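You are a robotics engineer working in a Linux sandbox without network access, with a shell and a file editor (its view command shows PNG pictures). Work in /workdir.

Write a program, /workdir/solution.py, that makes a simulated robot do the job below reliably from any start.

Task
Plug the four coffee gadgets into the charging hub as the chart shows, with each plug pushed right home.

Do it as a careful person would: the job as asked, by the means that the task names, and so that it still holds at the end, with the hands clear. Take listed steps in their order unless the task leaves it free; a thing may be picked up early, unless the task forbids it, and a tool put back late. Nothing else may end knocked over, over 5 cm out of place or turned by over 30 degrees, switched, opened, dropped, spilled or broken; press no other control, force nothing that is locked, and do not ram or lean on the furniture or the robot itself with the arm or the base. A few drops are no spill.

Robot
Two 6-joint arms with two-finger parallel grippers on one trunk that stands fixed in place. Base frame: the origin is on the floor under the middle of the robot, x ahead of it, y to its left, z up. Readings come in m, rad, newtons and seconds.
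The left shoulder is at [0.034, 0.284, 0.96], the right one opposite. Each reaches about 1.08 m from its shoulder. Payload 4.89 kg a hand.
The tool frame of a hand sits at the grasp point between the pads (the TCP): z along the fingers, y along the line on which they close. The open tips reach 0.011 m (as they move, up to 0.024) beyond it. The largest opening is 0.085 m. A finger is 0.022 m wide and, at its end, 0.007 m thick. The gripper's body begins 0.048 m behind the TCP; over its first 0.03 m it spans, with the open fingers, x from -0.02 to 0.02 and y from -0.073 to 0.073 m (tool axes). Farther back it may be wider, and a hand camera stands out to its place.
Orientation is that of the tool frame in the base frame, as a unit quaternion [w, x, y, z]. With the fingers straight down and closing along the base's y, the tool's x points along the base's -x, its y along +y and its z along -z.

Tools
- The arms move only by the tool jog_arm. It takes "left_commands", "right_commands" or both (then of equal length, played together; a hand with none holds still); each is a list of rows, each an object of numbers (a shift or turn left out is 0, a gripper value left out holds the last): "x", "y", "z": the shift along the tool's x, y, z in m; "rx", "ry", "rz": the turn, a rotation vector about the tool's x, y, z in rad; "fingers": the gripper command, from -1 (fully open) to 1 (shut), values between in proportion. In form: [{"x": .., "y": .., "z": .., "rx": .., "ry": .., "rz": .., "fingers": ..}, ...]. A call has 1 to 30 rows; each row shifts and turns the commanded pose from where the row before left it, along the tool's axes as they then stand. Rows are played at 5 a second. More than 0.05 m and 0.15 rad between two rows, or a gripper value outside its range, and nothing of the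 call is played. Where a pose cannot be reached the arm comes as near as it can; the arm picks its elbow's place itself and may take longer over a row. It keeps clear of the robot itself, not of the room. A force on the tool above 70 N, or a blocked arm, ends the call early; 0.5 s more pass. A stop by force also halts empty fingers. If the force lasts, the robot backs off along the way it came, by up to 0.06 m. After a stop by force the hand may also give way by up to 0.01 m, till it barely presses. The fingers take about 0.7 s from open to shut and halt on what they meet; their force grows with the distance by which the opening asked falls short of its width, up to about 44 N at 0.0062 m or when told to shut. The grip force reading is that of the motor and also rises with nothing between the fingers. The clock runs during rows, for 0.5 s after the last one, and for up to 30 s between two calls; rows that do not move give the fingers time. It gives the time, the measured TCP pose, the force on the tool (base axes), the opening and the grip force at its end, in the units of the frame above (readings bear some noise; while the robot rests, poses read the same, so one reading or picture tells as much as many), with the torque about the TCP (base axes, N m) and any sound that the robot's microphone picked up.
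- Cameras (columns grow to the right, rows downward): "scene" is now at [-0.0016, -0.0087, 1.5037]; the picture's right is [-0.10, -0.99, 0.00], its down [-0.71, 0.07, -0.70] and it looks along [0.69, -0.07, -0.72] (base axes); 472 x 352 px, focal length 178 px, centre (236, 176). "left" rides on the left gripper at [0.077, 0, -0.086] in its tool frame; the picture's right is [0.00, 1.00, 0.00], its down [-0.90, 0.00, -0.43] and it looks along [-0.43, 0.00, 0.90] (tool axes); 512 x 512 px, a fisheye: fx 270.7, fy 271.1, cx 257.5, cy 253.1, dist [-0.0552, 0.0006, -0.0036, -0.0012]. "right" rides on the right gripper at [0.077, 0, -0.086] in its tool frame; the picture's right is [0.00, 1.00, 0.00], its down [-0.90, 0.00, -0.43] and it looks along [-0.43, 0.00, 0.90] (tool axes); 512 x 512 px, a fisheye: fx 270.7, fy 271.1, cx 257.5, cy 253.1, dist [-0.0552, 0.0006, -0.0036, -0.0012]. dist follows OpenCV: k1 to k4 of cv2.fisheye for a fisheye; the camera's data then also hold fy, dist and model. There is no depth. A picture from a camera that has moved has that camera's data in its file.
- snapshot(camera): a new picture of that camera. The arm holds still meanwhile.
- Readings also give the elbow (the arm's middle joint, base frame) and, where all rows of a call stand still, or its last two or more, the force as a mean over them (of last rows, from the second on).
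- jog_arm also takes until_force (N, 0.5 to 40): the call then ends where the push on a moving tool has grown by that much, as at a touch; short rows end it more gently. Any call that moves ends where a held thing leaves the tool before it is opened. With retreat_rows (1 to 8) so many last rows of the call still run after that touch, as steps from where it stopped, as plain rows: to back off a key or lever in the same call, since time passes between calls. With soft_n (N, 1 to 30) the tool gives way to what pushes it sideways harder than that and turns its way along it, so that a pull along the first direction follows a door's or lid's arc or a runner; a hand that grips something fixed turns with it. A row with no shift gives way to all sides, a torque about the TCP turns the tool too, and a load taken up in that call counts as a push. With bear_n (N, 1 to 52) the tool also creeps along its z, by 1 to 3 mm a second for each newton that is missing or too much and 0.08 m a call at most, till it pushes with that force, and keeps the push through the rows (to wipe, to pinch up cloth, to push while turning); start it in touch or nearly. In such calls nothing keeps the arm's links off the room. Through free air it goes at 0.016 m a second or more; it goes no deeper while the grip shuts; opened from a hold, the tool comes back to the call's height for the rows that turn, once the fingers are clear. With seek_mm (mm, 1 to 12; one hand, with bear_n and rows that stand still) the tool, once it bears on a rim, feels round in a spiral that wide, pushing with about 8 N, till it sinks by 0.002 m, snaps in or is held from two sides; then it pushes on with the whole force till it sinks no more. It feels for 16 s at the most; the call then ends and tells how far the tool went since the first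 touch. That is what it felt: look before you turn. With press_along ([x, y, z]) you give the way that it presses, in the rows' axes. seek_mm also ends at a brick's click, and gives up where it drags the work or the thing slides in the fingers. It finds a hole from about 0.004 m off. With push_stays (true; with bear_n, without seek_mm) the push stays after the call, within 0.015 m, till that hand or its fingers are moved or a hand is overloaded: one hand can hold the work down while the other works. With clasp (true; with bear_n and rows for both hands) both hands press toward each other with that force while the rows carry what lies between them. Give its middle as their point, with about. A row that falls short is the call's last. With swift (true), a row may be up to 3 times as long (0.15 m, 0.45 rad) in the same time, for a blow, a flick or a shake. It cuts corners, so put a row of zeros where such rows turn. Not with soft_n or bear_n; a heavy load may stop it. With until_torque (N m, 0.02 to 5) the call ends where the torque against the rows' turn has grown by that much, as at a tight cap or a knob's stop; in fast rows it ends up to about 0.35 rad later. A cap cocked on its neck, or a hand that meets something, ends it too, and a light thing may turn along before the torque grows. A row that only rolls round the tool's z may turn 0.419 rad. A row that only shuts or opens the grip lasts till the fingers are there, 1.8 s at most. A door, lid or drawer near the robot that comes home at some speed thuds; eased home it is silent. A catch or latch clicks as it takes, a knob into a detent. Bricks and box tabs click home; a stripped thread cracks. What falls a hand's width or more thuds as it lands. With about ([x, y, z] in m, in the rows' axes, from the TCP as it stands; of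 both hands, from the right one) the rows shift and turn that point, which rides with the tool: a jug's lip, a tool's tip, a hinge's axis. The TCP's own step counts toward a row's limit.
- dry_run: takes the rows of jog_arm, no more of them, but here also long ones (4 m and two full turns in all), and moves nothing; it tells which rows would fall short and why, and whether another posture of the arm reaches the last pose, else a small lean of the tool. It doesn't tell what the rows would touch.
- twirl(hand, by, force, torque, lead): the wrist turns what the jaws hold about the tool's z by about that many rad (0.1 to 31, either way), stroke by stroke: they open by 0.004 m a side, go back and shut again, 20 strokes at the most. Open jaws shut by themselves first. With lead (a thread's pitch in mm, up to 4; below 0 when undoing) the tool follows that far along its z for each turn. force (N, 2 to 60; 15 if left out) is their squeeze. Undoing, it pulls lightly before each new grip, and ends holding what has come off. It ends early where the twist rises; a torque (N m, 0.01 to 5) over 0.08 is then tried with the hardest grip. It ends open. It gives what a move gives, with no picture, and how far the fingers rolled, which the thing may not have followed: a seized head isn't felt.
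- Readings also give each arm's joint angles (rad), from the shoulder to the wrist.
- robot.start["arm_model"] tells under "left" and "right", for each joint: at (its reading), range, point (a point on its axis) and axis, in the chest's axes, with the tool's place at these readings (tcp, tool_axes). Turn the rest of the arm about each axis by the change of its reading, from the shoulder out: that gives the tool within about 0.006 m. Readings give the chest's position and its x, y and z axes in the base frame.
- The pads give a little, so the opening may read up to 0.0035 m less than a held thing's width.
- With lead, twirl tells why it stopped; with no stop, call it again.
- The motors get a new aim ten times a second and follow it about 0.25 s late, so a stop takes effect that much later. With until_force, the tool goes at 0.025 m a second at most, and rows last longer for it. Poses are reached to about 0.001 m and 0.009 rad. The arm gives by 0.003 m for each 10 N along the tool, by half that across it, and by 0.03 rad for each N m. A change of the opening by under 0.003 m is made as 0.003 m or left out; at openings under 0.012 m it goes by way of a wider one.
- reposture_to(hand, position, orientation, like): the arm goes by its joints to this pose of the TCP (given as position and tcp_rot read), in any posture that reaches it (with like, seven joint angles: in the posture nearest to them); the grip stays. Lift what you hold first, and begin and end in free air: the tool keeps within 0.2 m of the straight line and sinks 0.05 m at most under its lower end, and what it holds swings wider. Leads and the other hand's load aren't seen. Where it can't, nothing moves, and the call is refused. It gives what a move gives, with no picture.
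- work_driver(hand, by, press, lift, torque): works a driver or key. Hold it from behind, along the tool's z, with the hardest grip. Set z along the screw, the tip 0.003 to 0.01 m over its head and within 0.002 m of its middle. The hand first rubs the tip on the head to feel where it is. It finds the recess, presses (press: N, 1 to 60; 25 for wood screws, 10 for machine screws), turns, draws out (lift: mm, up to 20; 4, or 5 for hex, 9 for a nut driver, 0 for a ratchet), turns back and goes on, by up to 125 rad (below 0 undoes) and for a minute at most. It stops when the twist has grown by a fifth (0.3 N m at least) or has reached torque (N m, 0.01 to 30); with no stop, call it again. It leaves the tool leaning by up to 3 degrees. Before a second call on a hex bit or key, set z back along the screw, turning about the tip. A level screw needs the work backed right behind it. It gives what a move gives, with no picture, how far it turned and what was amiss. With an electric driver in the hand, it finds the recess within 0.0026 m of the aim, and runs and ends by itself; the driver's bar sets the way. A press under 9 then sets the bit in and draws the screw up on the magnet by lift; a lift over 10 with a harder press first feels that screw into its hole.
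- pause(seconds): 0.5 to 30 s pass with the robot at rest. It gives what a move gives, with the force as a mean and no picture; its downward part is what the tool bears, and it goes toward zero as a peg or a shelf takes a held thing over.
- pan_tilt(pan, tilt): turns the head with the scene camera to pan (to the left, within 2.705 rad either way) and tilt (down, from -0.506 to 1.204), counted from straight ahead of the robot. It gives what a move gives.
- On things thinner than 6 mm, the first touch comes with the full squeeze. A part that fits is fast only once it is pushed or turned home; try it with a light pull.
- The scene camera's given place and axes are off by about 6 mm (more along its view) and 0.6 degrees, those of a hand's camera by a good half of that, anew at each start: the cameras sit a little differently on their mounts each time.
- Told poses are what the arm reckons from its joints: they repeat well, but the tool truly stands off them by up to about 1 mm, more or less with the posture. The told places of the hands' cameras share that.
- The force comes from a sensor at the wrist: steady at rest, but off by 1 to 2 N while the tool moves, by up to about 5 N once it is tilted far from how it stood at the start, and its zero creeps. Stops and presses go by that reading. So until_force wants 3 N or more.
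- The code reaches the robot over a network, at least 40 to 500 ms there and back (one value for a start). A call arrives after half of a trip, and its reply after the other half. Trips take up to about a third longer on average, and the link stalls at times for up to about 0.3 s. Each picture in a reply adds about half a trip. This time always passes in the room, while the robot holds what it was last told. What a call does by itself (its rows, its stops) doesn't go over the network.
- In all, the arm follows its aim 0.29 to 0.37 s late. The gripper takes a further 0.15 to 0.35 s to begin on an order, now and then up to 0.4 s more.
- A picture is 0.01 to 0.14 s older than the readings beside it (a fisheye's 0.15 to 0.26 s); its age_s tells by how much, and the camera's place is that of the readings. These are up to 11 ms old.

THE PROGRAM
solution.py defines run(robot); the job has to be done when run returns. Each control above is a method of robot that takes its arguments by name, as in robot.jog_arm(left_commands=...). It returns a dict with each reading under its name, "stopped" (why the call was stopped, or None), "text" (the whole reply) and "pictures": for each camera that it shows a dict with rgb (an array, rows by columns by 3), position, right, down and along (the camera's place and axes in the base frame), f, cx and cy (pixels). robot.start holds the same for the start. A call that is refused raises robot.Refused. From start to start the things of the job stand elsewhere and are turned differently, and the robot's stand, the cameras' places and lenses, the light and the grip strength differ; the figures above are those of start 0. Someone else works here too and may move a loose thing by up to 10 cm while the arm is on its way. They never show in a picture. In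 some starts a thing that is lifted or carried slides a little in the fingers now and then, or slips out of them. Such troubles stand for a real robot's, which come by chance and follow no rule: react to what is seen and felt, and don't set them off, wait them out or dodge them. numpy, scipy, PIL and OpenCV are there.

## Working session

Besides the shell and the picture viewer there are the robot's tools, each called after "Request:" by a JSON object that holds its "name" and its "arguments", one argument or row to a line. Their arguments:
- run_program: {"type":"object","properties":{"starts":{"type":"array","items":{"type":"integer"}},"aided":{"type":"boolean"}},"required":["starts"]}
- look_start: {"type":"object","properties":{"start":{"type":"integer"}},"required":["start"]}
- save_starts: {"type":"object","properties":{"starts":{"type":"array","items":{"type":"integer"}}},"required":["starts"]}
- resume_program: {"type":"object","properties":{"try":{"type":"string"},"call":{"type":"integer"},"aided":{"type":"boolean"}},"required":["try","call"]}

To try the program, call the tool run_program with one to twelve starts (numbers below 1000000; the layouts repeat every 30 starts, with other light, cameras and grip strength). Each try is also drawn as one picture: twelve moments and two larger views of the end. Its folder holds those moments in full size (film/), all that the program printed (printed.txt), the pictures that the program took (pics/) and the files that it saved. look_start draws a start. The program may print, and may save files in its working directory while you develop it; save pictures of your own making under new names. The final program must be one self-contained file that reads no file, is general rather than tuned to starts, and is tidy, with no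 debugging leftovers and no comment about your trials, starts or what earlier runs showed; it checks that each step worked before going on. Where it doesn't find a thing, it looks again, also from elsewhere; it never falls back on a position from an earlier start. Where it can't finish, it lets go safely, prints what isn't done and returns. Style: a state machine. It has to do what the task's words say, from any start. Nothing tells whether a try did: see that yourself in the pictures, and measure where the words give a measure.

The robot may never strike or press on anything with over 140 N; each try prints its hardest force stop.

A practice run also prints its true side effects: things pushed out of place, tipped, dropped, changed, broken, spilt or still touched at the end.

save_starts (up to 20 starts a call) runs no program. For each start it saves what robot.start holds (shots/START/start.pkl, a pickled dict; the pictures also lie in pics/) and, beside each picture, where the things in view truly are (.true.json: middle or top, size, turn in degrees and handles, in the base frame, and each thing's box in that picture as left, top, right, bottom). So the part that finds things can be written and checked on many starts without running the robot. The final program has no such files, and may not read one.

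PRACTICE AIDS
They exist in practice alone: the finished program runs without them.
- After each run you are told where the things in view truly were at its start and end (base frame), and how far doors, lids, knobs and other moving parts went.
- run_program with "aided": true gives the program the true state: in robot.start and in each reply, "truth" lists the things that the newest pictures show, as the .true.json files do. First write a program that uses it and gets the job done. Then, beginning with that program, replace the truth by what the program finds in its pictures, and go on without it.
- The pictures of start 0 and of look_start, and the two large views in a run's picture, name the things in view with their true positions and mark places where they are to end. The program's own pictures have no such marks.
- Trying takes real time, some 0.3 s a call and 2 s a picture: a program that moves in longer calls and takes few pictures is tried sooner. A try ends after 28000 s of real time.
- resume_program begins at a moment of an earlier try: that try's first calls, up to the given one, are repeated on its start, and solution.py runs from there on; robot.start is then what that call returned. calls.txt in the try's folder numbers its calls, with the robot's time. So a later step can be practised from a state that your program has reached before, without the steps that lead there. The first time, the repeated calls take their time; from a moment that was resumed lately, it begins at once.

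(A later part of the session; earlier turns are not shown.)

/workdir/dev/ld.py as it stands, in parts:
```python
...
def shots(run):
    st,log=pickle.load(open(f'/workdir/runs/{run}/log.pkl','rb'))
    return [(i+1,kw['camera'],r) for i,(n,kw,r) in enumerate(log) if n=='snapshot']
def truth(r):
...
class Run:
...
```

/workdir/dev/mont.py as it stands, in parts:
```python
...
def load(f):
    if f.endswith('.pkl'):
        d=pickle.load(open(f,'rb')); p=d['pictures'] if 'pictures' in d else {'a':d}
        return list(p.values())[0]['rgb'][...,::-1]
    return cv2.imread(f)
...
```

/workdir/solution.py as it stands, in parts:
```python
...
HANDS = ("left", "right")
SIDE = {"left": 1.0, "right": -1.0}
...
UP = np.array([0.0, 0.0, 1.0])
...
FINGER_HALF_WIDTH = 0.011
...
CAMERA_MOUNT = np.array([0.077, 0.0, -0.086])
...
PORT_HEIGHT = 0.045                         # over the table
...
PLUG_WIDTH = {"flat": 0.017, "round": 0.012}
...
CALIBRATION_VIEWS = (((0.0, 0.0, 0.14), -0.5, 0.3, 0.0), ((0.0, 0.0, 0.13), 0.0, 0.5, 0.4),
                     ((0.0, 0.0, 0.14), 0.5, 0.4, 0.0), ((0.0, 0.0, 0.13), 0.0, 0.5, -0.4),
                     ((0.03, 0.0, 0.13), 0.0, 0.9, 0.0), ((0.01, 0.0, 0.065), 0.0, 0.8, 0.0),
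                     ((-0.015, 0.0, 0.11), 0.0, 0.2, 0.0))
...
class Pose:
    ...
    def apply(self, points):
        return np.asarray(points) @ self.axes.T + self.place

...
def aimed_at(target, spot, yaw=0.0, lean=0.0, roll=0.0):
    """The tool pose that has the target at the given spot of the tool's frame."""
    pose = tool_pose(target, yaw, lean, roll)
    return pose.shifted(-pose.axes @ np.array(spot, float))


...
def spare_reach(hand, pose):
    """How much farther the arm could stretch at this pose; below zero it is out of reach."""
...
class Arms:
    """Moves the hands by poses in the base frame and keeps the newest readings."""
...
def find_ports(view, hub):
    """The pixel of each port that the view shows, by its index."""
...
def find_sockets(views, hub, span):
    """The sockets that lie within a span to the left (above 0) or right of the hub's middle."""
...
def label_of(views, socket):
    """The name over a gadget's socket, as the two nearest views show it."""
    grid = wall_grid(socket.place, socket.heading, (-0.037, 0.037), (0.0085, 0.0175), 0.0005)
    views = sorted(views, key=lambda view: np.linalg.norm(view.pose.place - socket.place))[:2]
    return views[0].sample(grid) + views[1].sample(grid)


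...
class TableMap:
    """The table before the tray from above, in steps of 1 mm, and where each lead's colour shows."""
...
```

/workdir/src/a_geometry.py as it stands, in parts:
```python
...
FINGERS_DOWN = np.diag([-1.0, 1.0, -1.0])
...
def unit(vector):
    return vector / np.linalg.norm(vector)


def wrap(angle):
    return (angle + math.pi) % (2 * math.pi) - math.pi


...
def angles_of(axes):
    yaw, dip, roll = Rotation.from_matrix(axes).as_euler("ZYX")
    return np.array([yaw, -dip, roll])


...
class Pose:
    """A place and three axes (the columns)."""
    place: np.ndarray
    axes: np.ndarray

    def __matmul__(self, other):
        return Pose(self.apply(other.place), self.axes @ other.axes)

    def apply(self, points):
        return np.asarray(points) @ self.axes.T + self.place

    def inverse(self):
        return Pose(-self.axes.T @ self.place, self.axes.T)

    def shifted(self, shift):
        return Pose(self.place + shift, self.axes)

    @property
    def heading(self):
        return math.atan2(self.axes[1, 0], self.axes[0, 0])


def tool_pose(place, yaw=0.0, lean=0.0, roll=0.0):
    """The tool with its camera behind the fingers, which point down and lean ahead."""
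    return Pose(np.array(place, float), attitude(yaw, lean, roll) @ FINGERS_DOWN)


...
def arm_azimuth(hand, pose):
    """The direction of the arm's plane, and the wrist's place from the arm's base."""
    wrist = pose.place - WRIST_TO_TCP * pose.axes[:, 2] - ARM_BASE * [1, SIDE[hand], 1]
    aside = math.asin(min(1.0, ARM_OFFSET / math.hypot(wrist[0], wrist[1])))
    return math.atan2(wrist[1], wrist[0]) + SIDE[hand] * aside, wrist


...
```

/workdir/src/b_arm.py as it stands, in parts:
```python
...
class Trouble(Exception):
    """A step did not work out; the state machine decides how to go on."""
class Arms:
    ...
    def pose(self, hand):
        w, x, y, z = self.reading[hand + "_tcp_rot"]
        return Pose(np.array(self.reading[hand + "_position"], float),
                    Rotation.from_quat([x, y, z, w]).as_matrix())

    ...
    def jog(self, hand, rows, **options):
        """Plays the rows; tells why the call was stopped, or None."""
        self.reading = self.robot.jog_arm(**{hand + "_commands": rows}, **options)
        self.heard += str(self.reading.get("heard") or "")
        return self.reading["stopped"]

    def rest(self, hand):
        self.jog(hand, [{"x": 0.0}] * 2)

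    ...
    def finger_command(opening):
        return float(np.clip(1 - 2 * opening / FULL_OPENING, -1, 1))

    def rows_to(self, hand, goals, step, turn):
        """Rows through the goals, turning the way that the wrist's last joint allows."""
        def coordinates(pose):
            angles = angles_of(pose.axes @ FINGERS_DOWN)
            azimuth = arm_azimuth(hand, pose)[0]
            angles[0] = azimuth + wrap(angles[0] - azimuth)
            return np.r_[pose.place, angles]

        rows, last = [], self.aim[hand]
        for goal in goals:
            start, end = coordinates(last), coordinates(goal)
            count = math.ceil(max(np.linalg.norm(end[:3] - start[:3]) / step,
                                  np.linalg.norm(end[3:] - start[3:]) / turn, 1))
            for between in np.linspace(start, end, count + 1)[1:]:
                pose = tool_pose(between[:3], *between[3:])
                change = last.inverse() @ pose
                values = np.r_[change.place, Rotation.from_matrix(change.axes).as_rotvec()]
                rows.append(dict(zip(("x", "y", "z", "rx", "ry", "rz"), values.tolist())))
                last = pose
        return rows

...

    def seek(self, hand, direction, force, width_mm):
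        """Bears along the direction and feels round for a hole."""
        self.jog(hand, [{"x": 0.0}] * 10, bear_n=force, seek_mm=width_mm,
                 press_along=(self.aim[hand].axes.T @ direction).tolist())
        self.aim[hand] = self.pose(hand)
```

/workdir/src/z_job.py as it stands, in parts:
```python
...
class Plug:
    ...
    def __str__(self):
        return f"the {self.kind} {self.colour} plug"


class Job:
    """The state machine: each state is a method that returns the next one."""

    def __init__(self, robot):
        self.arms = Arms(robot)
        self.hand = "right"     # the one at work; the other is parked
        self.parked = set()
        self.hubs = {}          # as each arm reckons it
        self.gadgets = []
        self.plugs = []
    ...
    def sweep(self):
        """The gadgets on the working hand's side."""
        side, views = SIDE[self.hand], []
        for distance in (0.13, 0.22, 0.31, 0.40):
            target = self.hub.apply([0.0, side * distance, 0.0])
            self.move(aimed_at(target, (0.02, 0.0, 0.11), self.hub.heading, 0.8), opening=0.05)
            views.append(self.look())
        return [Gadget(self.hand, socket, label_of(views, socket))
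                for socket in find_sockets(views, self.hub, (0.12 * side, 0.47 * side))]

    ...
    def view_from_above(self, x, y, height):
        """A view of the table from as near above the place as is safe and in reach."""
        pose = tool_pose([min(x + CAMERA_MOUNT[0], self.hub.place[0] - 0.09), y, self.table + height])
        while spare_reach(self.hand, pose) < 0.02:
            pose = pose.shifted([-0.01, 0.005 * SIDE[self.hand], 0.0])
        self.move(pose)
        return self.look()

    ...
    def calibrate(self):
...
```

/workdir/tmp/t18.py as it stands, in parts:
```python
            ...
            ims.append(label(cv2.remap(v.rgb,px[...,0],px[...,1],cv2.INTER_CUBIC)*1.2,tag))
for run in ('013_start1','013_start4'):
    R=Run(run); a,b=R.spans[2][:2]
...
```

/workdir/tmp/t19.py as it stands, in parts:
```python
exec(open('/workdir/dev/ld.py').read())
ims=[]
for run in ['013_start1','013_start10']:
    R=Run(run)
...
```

View /workdir/tmp/m.png

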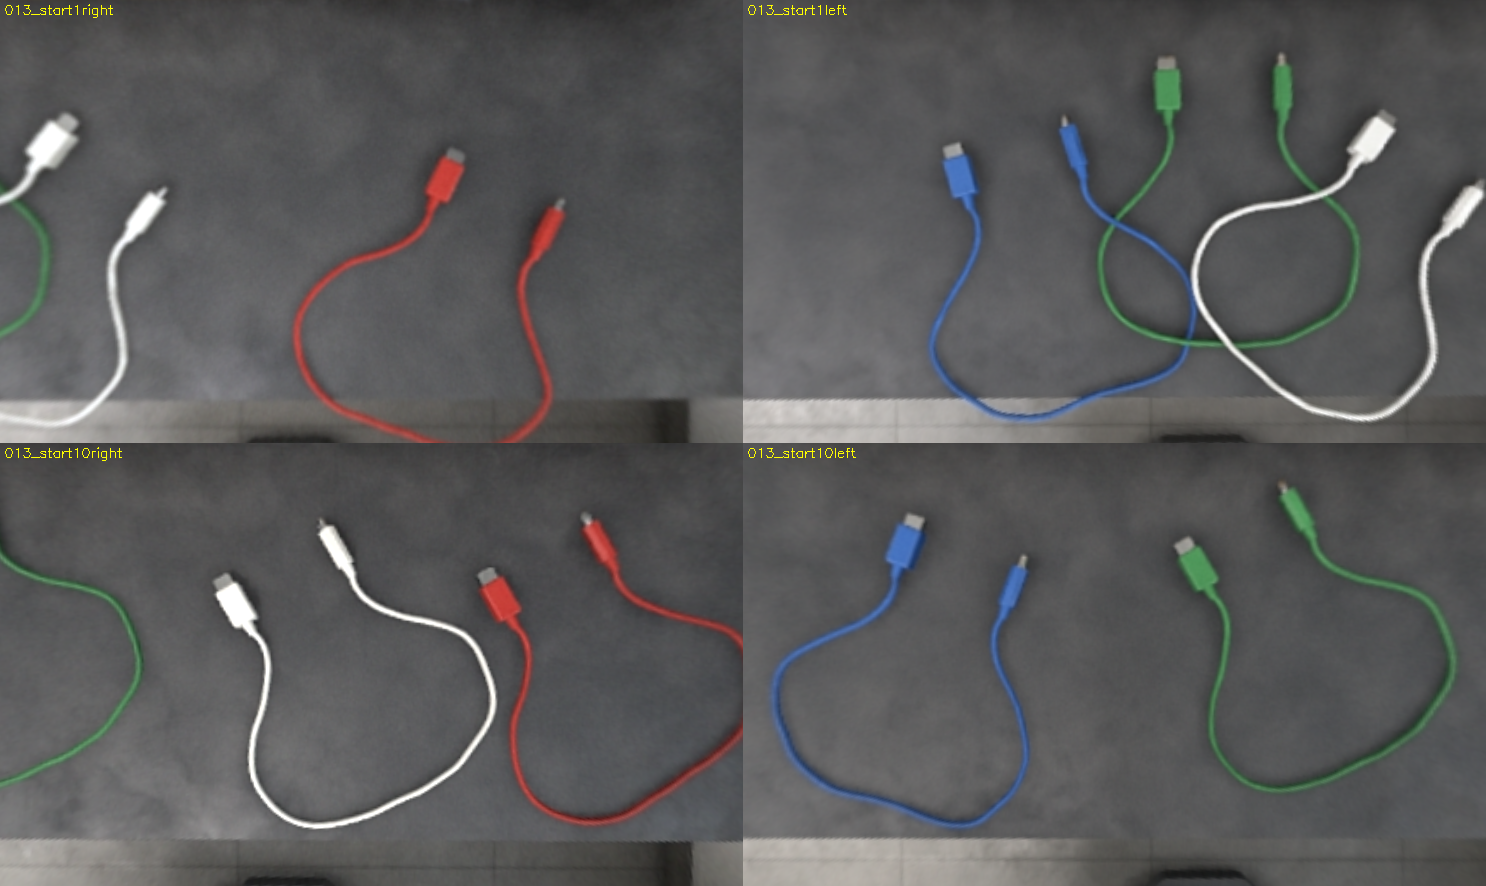

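```bash
cd /workdir && python - <<'E'
import re
p='src/b_arm.py'; s=open(p).read()
a=s.index('    def rows_to(self'); b=s.index('    def seek(self')
s=s[:a]+'''    def path_to(self, hand, goals, step, turn):
        """Poses through the goals, turning the way that the wrist's last joint allows."""
        def coordinates(pose):
            angles = angles_of(pose.axes @ FINGERS_DOWN)
            azimuth = arm_azimuth(hand, pose)[0]
            angles[0] = azimuth + wrap(angles[0] - azimuth)
            return np.r_[pose.place, angles]

        path = []
        corners = [coordinates(pose) for pose in (self.aim[hand], *goals)]
        for start, end in zip(corners, corners[1:]):
            count = math.ceil(max(np.linalg.norm(end[:3] - start[:3]) / step,
                                  np.linalg.norm(end[3:] - start[3:]) / turn, 1))
            path += [tool_pose(between[:3], *between[3:]) for between in np.linspace(start, end, count + 1)[1:]]
        return path

    def rows_along(self, hand, path):
        changes = [last.inverse() @ pose for last, pose in zip([self.aim[hand]] + path, path)]
        return [dict(zip(("x", "y", "z", "rx", "ry", "rz"), np.r_[change.place, change.turn].tolist()))
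                for change in changes]

    def move(self, hand, *goals, step=0.04, turn=0.11, opening=None):
        """A free move that ends at rest. Raises Trouble if the hand does not get there."""
        goal = goals[-1]
        path = self.path_to(hand, goals, step, turn) + [goal] * 2
        while path:
            part, path = path[:30], path[30:]
            rows = self.rows_along(hand, part)
            if opening is not None:
                rows[0]["fingers"], opening = self.finger_command(opening), None
            stopped = self.jog(hand, rows)
            self.aim[hand] = self.pose(hand) if stopped else part[-1]
            if stopped and "left the tool" not in stopped:
                raise Trouble(f"the {hand} hand's move was {stopped}")
            if stopped:
                reached = int(np.argmin([self.aim[hand].distance(pose) for pose in part]))
                path = self.path_to(hand, part[reached:reached + 1], step, turn) + part[reached:] + path
        error = goal.inverse() @ self.pose(hand)
        if np.linalg.norm(error.place) > 0.008 or np.linalg.norm(error.turn) > 0.06:
            raise Trouble(f"the {hand} hand fell short of its goal")
        self.aim[hand] = goal @ Pose(error.place / 2, Rotation.from_rotvec(error.turn / 2).as_matrix())

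    def feel(self, hand, shift, force, step=0.001):
        """Shifts the hand slowly till the push has grown by force; tells whether it did."""
        start = self.aim[hand]
        length = np.linalg.norm(shift)
        path = self.path_to(hand, [start.shifted(shift)], max(step, length / 29.5), 0.1)
        stopped = self.jog(hand, self.rows_along(hand, path), until_force=force)
        if stopped:
            length = (self.pose(hand).place - start.place) @ unit(shift)
        self.aim[hand] = start.shifted(length * unit(shift))
        return bool(stopped)

'''+s[b:]
open(p,'w').write(s)
p='src/a_geometry.py'; s=open(p).read()
s=s.replace('''    @property
    def heading(self):
        return math.atan2(self.axes[1, 0], self.axes[0, 0])
''','''    def distance(self, other):
        """How far apart two poses are, with a turn counted at a hand's breadth from its axis."""
        change = self.inverse() @ other
        return np.linalg.norm(np.r_[change.place, 0.1 * change.turn])

    @property
    def heading(self):
        return math.atan2(self.axes[1, 0], self.axes[0, 0])

    @property
    def turn(self):
        return Rotation.from_matrix(self.axes).as_rotvec()
''')
open(p,'w').write(s)
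E
cp src/z_job.py tmp/z_job_old.py
python - <<'E'
import json
import numpy as np
for k in range(30):
    T={t['name']:t for t in json.load(open(f'/workdir/shots/{k}/pics/000_scene.true.json'))['things']}
    print(k,[(round((0.9225-T[n]['centre'][0])*1e3),round(T[n]['yaw']+90),T[n]['tilt']) for n in ('milk frother','coffee scale','mug warmer','bean grinder') if n in T])
E
grep -h "left the tool" -r runs/013_start*/printed.txt | head; python - <<'E'
exec(open('/workdir/dev/ld.py').read())
for run in ['013_start1','013_start4','013_start10']:
    R=Run(run); print(set(str(r['stopped'])[:140] for n,k,r in R.log if n!='snapshot' and r['stopped'] and 'grown' not in str(r['stopped'])[:0]).__iter__().__next__())
    print({re_ for re_ in set(__import__('re').sub(r'[\d.]+','#',str(r['stopped'])) for n,k,r in R.log if n!='snapshot')})
E
cat runs/013_start3/printed.txt | tail -5
```

```text
0 []
1 [(22, -6, 0), (20, 4, 0)]
2 [(11, 9, 0), (9, -9, 0), (33, -1, 2), (5, 1, 0)]
3 [(0, 0, 0), (10, 5, 0), (26, -2, 2)]
4 [(11, 2, 0), (1, 1, 0)]
5 [(32, 0, 2)]
6 [(24, -1, 2), (19, -3, 0), (11, 4, 0)]
7 []
8 [(17, 2, 0), (24, 0, 2)]
9 [(7, -4, 0), (17, 4, 0), (17, 4, 0), (25, -4, 2)]
10 [(18, 0, 0), (3, 0, 0)]
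11 [(26, 6, 2), (7, 8, 0), (21, 9, 0)]
12 [(6, 5, 0), (20, 1, 2), (16, 2, 0), (7, -5, 0)]
13 [(11, -8, 0), (16, -2, 0), (13, 6, 0), (13, 3, 0)]
14 [(27, -3, 2), (4, -3, 0)]
15 [(12, 5, 0), (5, 9, 0)]
16 []
17 [(9, -3, 0)]
18 [(15, 6, 0), (22, 11, 0)]
19 [(36, 2, 2), (0, 0, 0), (37, 1, 2)]
20 [(4, 0, 0)]
21 [(21, -9, 0), (0, 0, 0)]
22 [(4, 5, 0), (0, 0, 0), (6, 6, 0), (21, -13, 0)]
23 [(10, -11, 0), (29, 1, 2), (16, -2, 0), (31, 4, 2)]
24 [(6, 1, 0), (17, 10, 0), (10, -4, 0), (5, -4, 0)]
25 [(23, -8, 0), (13, 0, 0), (21, 5, 0), (11, 5, 0)]
26 [(31, 0, 2), (18, -3, 0)]
27 [(11, -2, 0), (15, -4, 0), (1, 3, 0)]
28 [(11, -4, 0), (11, -6, 0), (16, -2, 0), (2, -3, 0)]
29 []
   TROUBLE 31 calibrate the left hand's move was stopped in row 2 (left hand): the held thing left the tool; the commanded pose is now the measured one
stopped in row 16 (left hand): the force on the tool changed by as much as was asked; the commanded pose now lies on the row's line, as far 
{"stopped in row # (left hand): the force on the tool changed by as much as was asked; the commanded pose now lies on the row's line, as far along as the tool got", "stopped in row # (right hand): the force on the tool changed by as much as was asked; the commanded pose now lies on the row's line, as far along as the tool got", 'None'}
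stopped in row 13 (right hand): the force on the tool changed by as much as was asked; the commanded pose now lies on the row's line, as far
{"stopped in row # (left hand): the force on the tool changed by as much as was asked; the commanded pose now lies on the row's line, as far along as the tool got", "stopped in row # (right hand): the force on the tool changed by as much as was asked; the commanded pose now lies on the row's line, as far along as the tool got", 'None'}
stopped in row 13 (right hand): the force on the tool changed by as much as was asked; the commanded pose now lies on the row's line, as far
{"stopped in row # (left hand): the force on the tool changed by as much as was asked; the commanded pose now lies on the row's line, as far along as the tool got", "stopped in row # (right hand): the force on the tool changed by as much as was asked; the commanded pose now lies on the row's line, as far along as the tool got", 'None'}
    state = state()
  File "solution.py", line 888, in let_go
    self.arms.grip(self.hand, PLUG_WIDTH[self.plug.kind] + 0.012)
                                         ^^^^^^^^^^^^^^
AttributeError: 'NoneType' object has no attribute 'kind'
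```

```bash
cd /workdir && cat > src/x_job.py <<'E'


# ---------------------------------------------------------------- the job

@dataclass
class Gadget:
    hand: str                   # the one on its side of the hub
    socket: Pose
    label: np.ndarray


@dataclass
class Plug:
    colour: str
    kind: str
    port: int
    gadget: Gadget
    home: bool = False
    tries: int = 0
    lies: Pose = None           # on the table, as last seen
    seen_in: TableMap = None
    cable: list = None          # as far as it can be followed from this plug

    def __str__(self):
        return f"the {self.kind} {self.colour} plug"


class Job:
    """The state machine: each state is a method that returns the next one."""

    def __init__(self, robot):
        self.arms = Arms(robot)
        self.hand = "right"     # the one at work; the other is parked
        self.parked = set()
        self.hubs = {}          # as each arm reckons it
        self.gadgets = []
        self.unsure = set(HANDS)    # the sides on which the gadgets have to be looked for
        self.plugs = []
        self.maps = []
        self.plug = None        # the one being handled
        self.held = None        # its pose in the tool's frame
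        self.troubles = 0

    # ---- helpers

    @property
    def hub(self):
        return self.hubs[self.hand]

    @property
    def table(self):
        return self.hub.place[2] - PORT_HEIGHT

    def move(self, *goals, **options):
        self.parked.discard(self.hand)
        self.arms.move(self.hand, *goals, **options)

    def look(self):
        return self.arms.look(self.hand)

    def park(self, hand):
        if hand not in self.parked:
            self.arms.move(hand, tool_pose([0.55, 0.42 * SIDE[hand], 1.02], 0.0, 0.3))
            self.parked.add(hand)

    def use(self, hand):
        self.park(HANDS[1 - HANDS.index(hand)])
        self.hand = hand

    def shuffle(self):
        """A small change of viewpoint, which is another after each trouble."""
        return (0.0, 0.03, -0.03, 0.015, -0.015)[self.troubles % 5]

    def sweep(self):
        """The gadgets on the working hand's side."""
        side, views = SIDE[self.hand], []
        for distance in (0.13, 0.22, 0.31, 0.40):
            target = self.hub.apply([0.0, side * distance + self.shuffle(), 0.0])
            self.move(aimed_at(target, (0.02, 0.0, 0.11), self.hub.heading, 0.8), opening=0.05)
            views.append(self.look())
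        return [Gadget(self.hand, socket, label_of(views, socket))
                for socket in find_sockets(views, self.hub, (0.12 * side, 0.47 * side))]

    def push_to_rail(self, socket):
        """Slides a gadget back with two finger tips, lifting its front feet over the tray's edge."""
        forward = self.hub.axes[:, 0]
        tips = np.array([-FINGER_HALF_WIDTH, 0.0, 0.021])

        def short_of_rail():
            return (self.hub.place - self.arms.pose(self.hand).apply(tips)) @ forward

        place = np.r_[socket.place[:2], self.hub.place[2] + 0.002] - 0.015 * forward
        start = aimed_at(place, tips, self.hub.heading, 0.5)
        over = start.shifted(0.05 * UP - 0.02 * forward)
        self.move(over, start)
        self.arms.feel(self.hand, forward * (short_of_rail() + 0.012), 20, 0.002)
        if short_of_rail() > 0.006:
            self.arms.feel(self.hand, 0.006 * forward + 0.0045 * UP, 25)
            self.arms.feel(self.hand, forward * (short_of_rail() + 0.012), 20, 0.002)
        self.move(self.arms.aim[self.hand].shifted(-0.02 * forward), over)

    def view_from_above(self, x, y, height):
        """A view of the table from as near above the place as is safe and in reach."""
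        pose = tool_pose([min(x + CAMERA_MOUNT[0], self.hub.place[0] - 0.09), y, self.table + height])
        while spare_reach(self.hand, pose) < 0.02:
            pose = pose.shifted([-0.01, 0.005 * SIDE[self.hand], 0.0])
        self.move(pose)
        return self.look()

    # ---- states

    def orient(self):
        """Goes on with the first thing that is not known yet."""
        for hand in HANDS:
            if hand not in self.hubs or hand in self.unsure:
                self.use(hand)
                return self.find_gadgets if hand in self.hubs else self.find_hub
        return self.survey if self.plugs else self.read_chart

    def find_hub(self):
        self.move(tool_pose([0.62, 0.04 * SIDE[self.hand] + 4 * self.shuffle(), 0.98], 0.0, 0.5))
        hub, sightings = find_hub(self.look()), []
        if hub is None:
            raise Trouble("the hub is not to be seen")
        for spot, yaw, lean, roll in CALIBRATION_VIEWS:
            self.move(aimed_at(hub.place, spot, yaw, lean, roll))
            view = self.look()
            sightings.append((view, find_ports(view, hub)))
        if sum(len(pixels) for _, pixels in sightings) < 14:
            raise Trouble("too few of the hub's ports are to be seen")
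        correction, hub, error = calibrate(sightings, hub)
        if error > 0.5:
            raise Trouble("the pictures of the hub do not agree")
        self.arms.correction[self.hand], self.hubs[self.hand] = correction, hub
        return self.orient

    def find_gadgets(self):
        """Sets the gadgets on one side against the rail, which holds them when a plug is pushed in."""
        found = self.sweep()
        for gadget in sorted(found, key=lambda gadget: -abs(gadget.socket.place[1] - self.hub.place[1])):
            self.push_to_rail(gadget.socket)
        found = self.sweep()
        self.gadgets = [gadget for gadget in self.gadgets if gadget.hand != self.hand] + found
        self.unsure.discard(self.hand)
        return self.orient

    def read_chart(self):
        if len(self.gadgets) != 4:
            self.unsure.update(HANDS)
            raise Trouble(f"{len(self.gadgets)} gadgets were found instead of four")
        approach = tool_pose(self.hub.apply([-0.115, self.shuffle(), 0.25]), self.hub.heading, 0.9)
        self.move(approach, tool_pose(self.hub.apply([0.015, self.shuffle(), 0.25]), self.hub.heading, 1.25))
        rows = read_chart(self.look(), self.hub, [gadget.label for gadget in self.gadgets])
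        self.move(approach)
        if rows is None:
            raise Trouble("the chart cannot be read")
        self.plugs = [Plug(colour, kind, port, self.gadgets[index])
                      for port, (colour, index) in enumerate(rows) for kind in PLUG_WIDTH]
        return self.orient

    def survey(self):
        first, self.maps = SIDE[self.hand], []
        for aside in (first, 0.0, -first):
            if aside == -first:
                self.use(HANDS[1 - HANDS.index(self.hand)])
            view = self.view_from_above(1.0, self.hub.place[1] + 0.27 * aside + self.shuffle(), 0.225)
            self.maps.append(TableMap(view, self.hub, view.pose.place, (0.18, 0.36)))
        return self.choose
E
rm src/z_job.py
cat > dev/hook.py <<'E'


# ---- development hook
import pickle as _pickle, time as _time
def _pp(p): return None if p is None else (p.place.copy(), p.axes.copy())
class _Rec:
    def __init__(s, robot):
        s._r = robot; s.start = robot.start; s.Refused = robot.Refused; s.n = 0; s.log = []; s.pics = 0; s.marks = []
    def __getattr__(s, name):
        f = getattr(s._r, name)
        def call(**kw):
            r = f(**kw); s.n += 1; s.pics += name == 'snapshot'
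            s.log.append((name, kw, {k: v for k, v in r.items() if k != 'text'}))
            return r
        return call
    def mark(s, name, job):
        p = job.plug
        s.marks.append((s.n, name, dict(hand=job.hand, plug=p and (p.kind, p.colour), lies=p and _pp(p.lies), held=_pp(job.held), socket=_pp(getattr(job, 'socket', None)),
                                        gadgets=[_pp(g.socket) for g in job.gadgets], home=[(q.kind, q.colour) for q in job.plugs if q.home])))
    def save(s, job):
        _pickle.dump((dict(s.start), s.log), open('log.pkl', 'wb'))
        _pickle.dump(({h: (job.arms.correction[h], job.hubs[h].place, job.hubs[h].heading) for h in job.hubs}, s.marks), open('cal.pkl', 'wb'))
E
cat > dev/exp2.py <<'E'

def run(robot):
    t0 = _time.time()
    robot = _Rec(robot); job = Job(robot); job.choose = None
    state = job.orient
    try:
        while state and job.troubles < 3:
            robot.mark(state.__name__, job)
            try: state = state()
            except Trouble as t:
                print('TROUBLE', robot.n, t); job.troubles += 1; state = job.orient
        print([(p.colour[0], round(p.gadget.socket.place[1] - job.hub.place[1], 2), round(1e3 * (job.hubs[p.gadget.hand].inverse() @ p.gadget.socket).place[0])) for p in job.plugs[::2]])
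    finally:
        robot.save(job); print('real', round(_time.time() - t0), robot.n, robot.pics)
E
cat src/[a-z]_*.py dev/hook.py dev/exp2.py > solution.py && python -c "exec(open('solution.py').read())"
```

```text
(no output)
```

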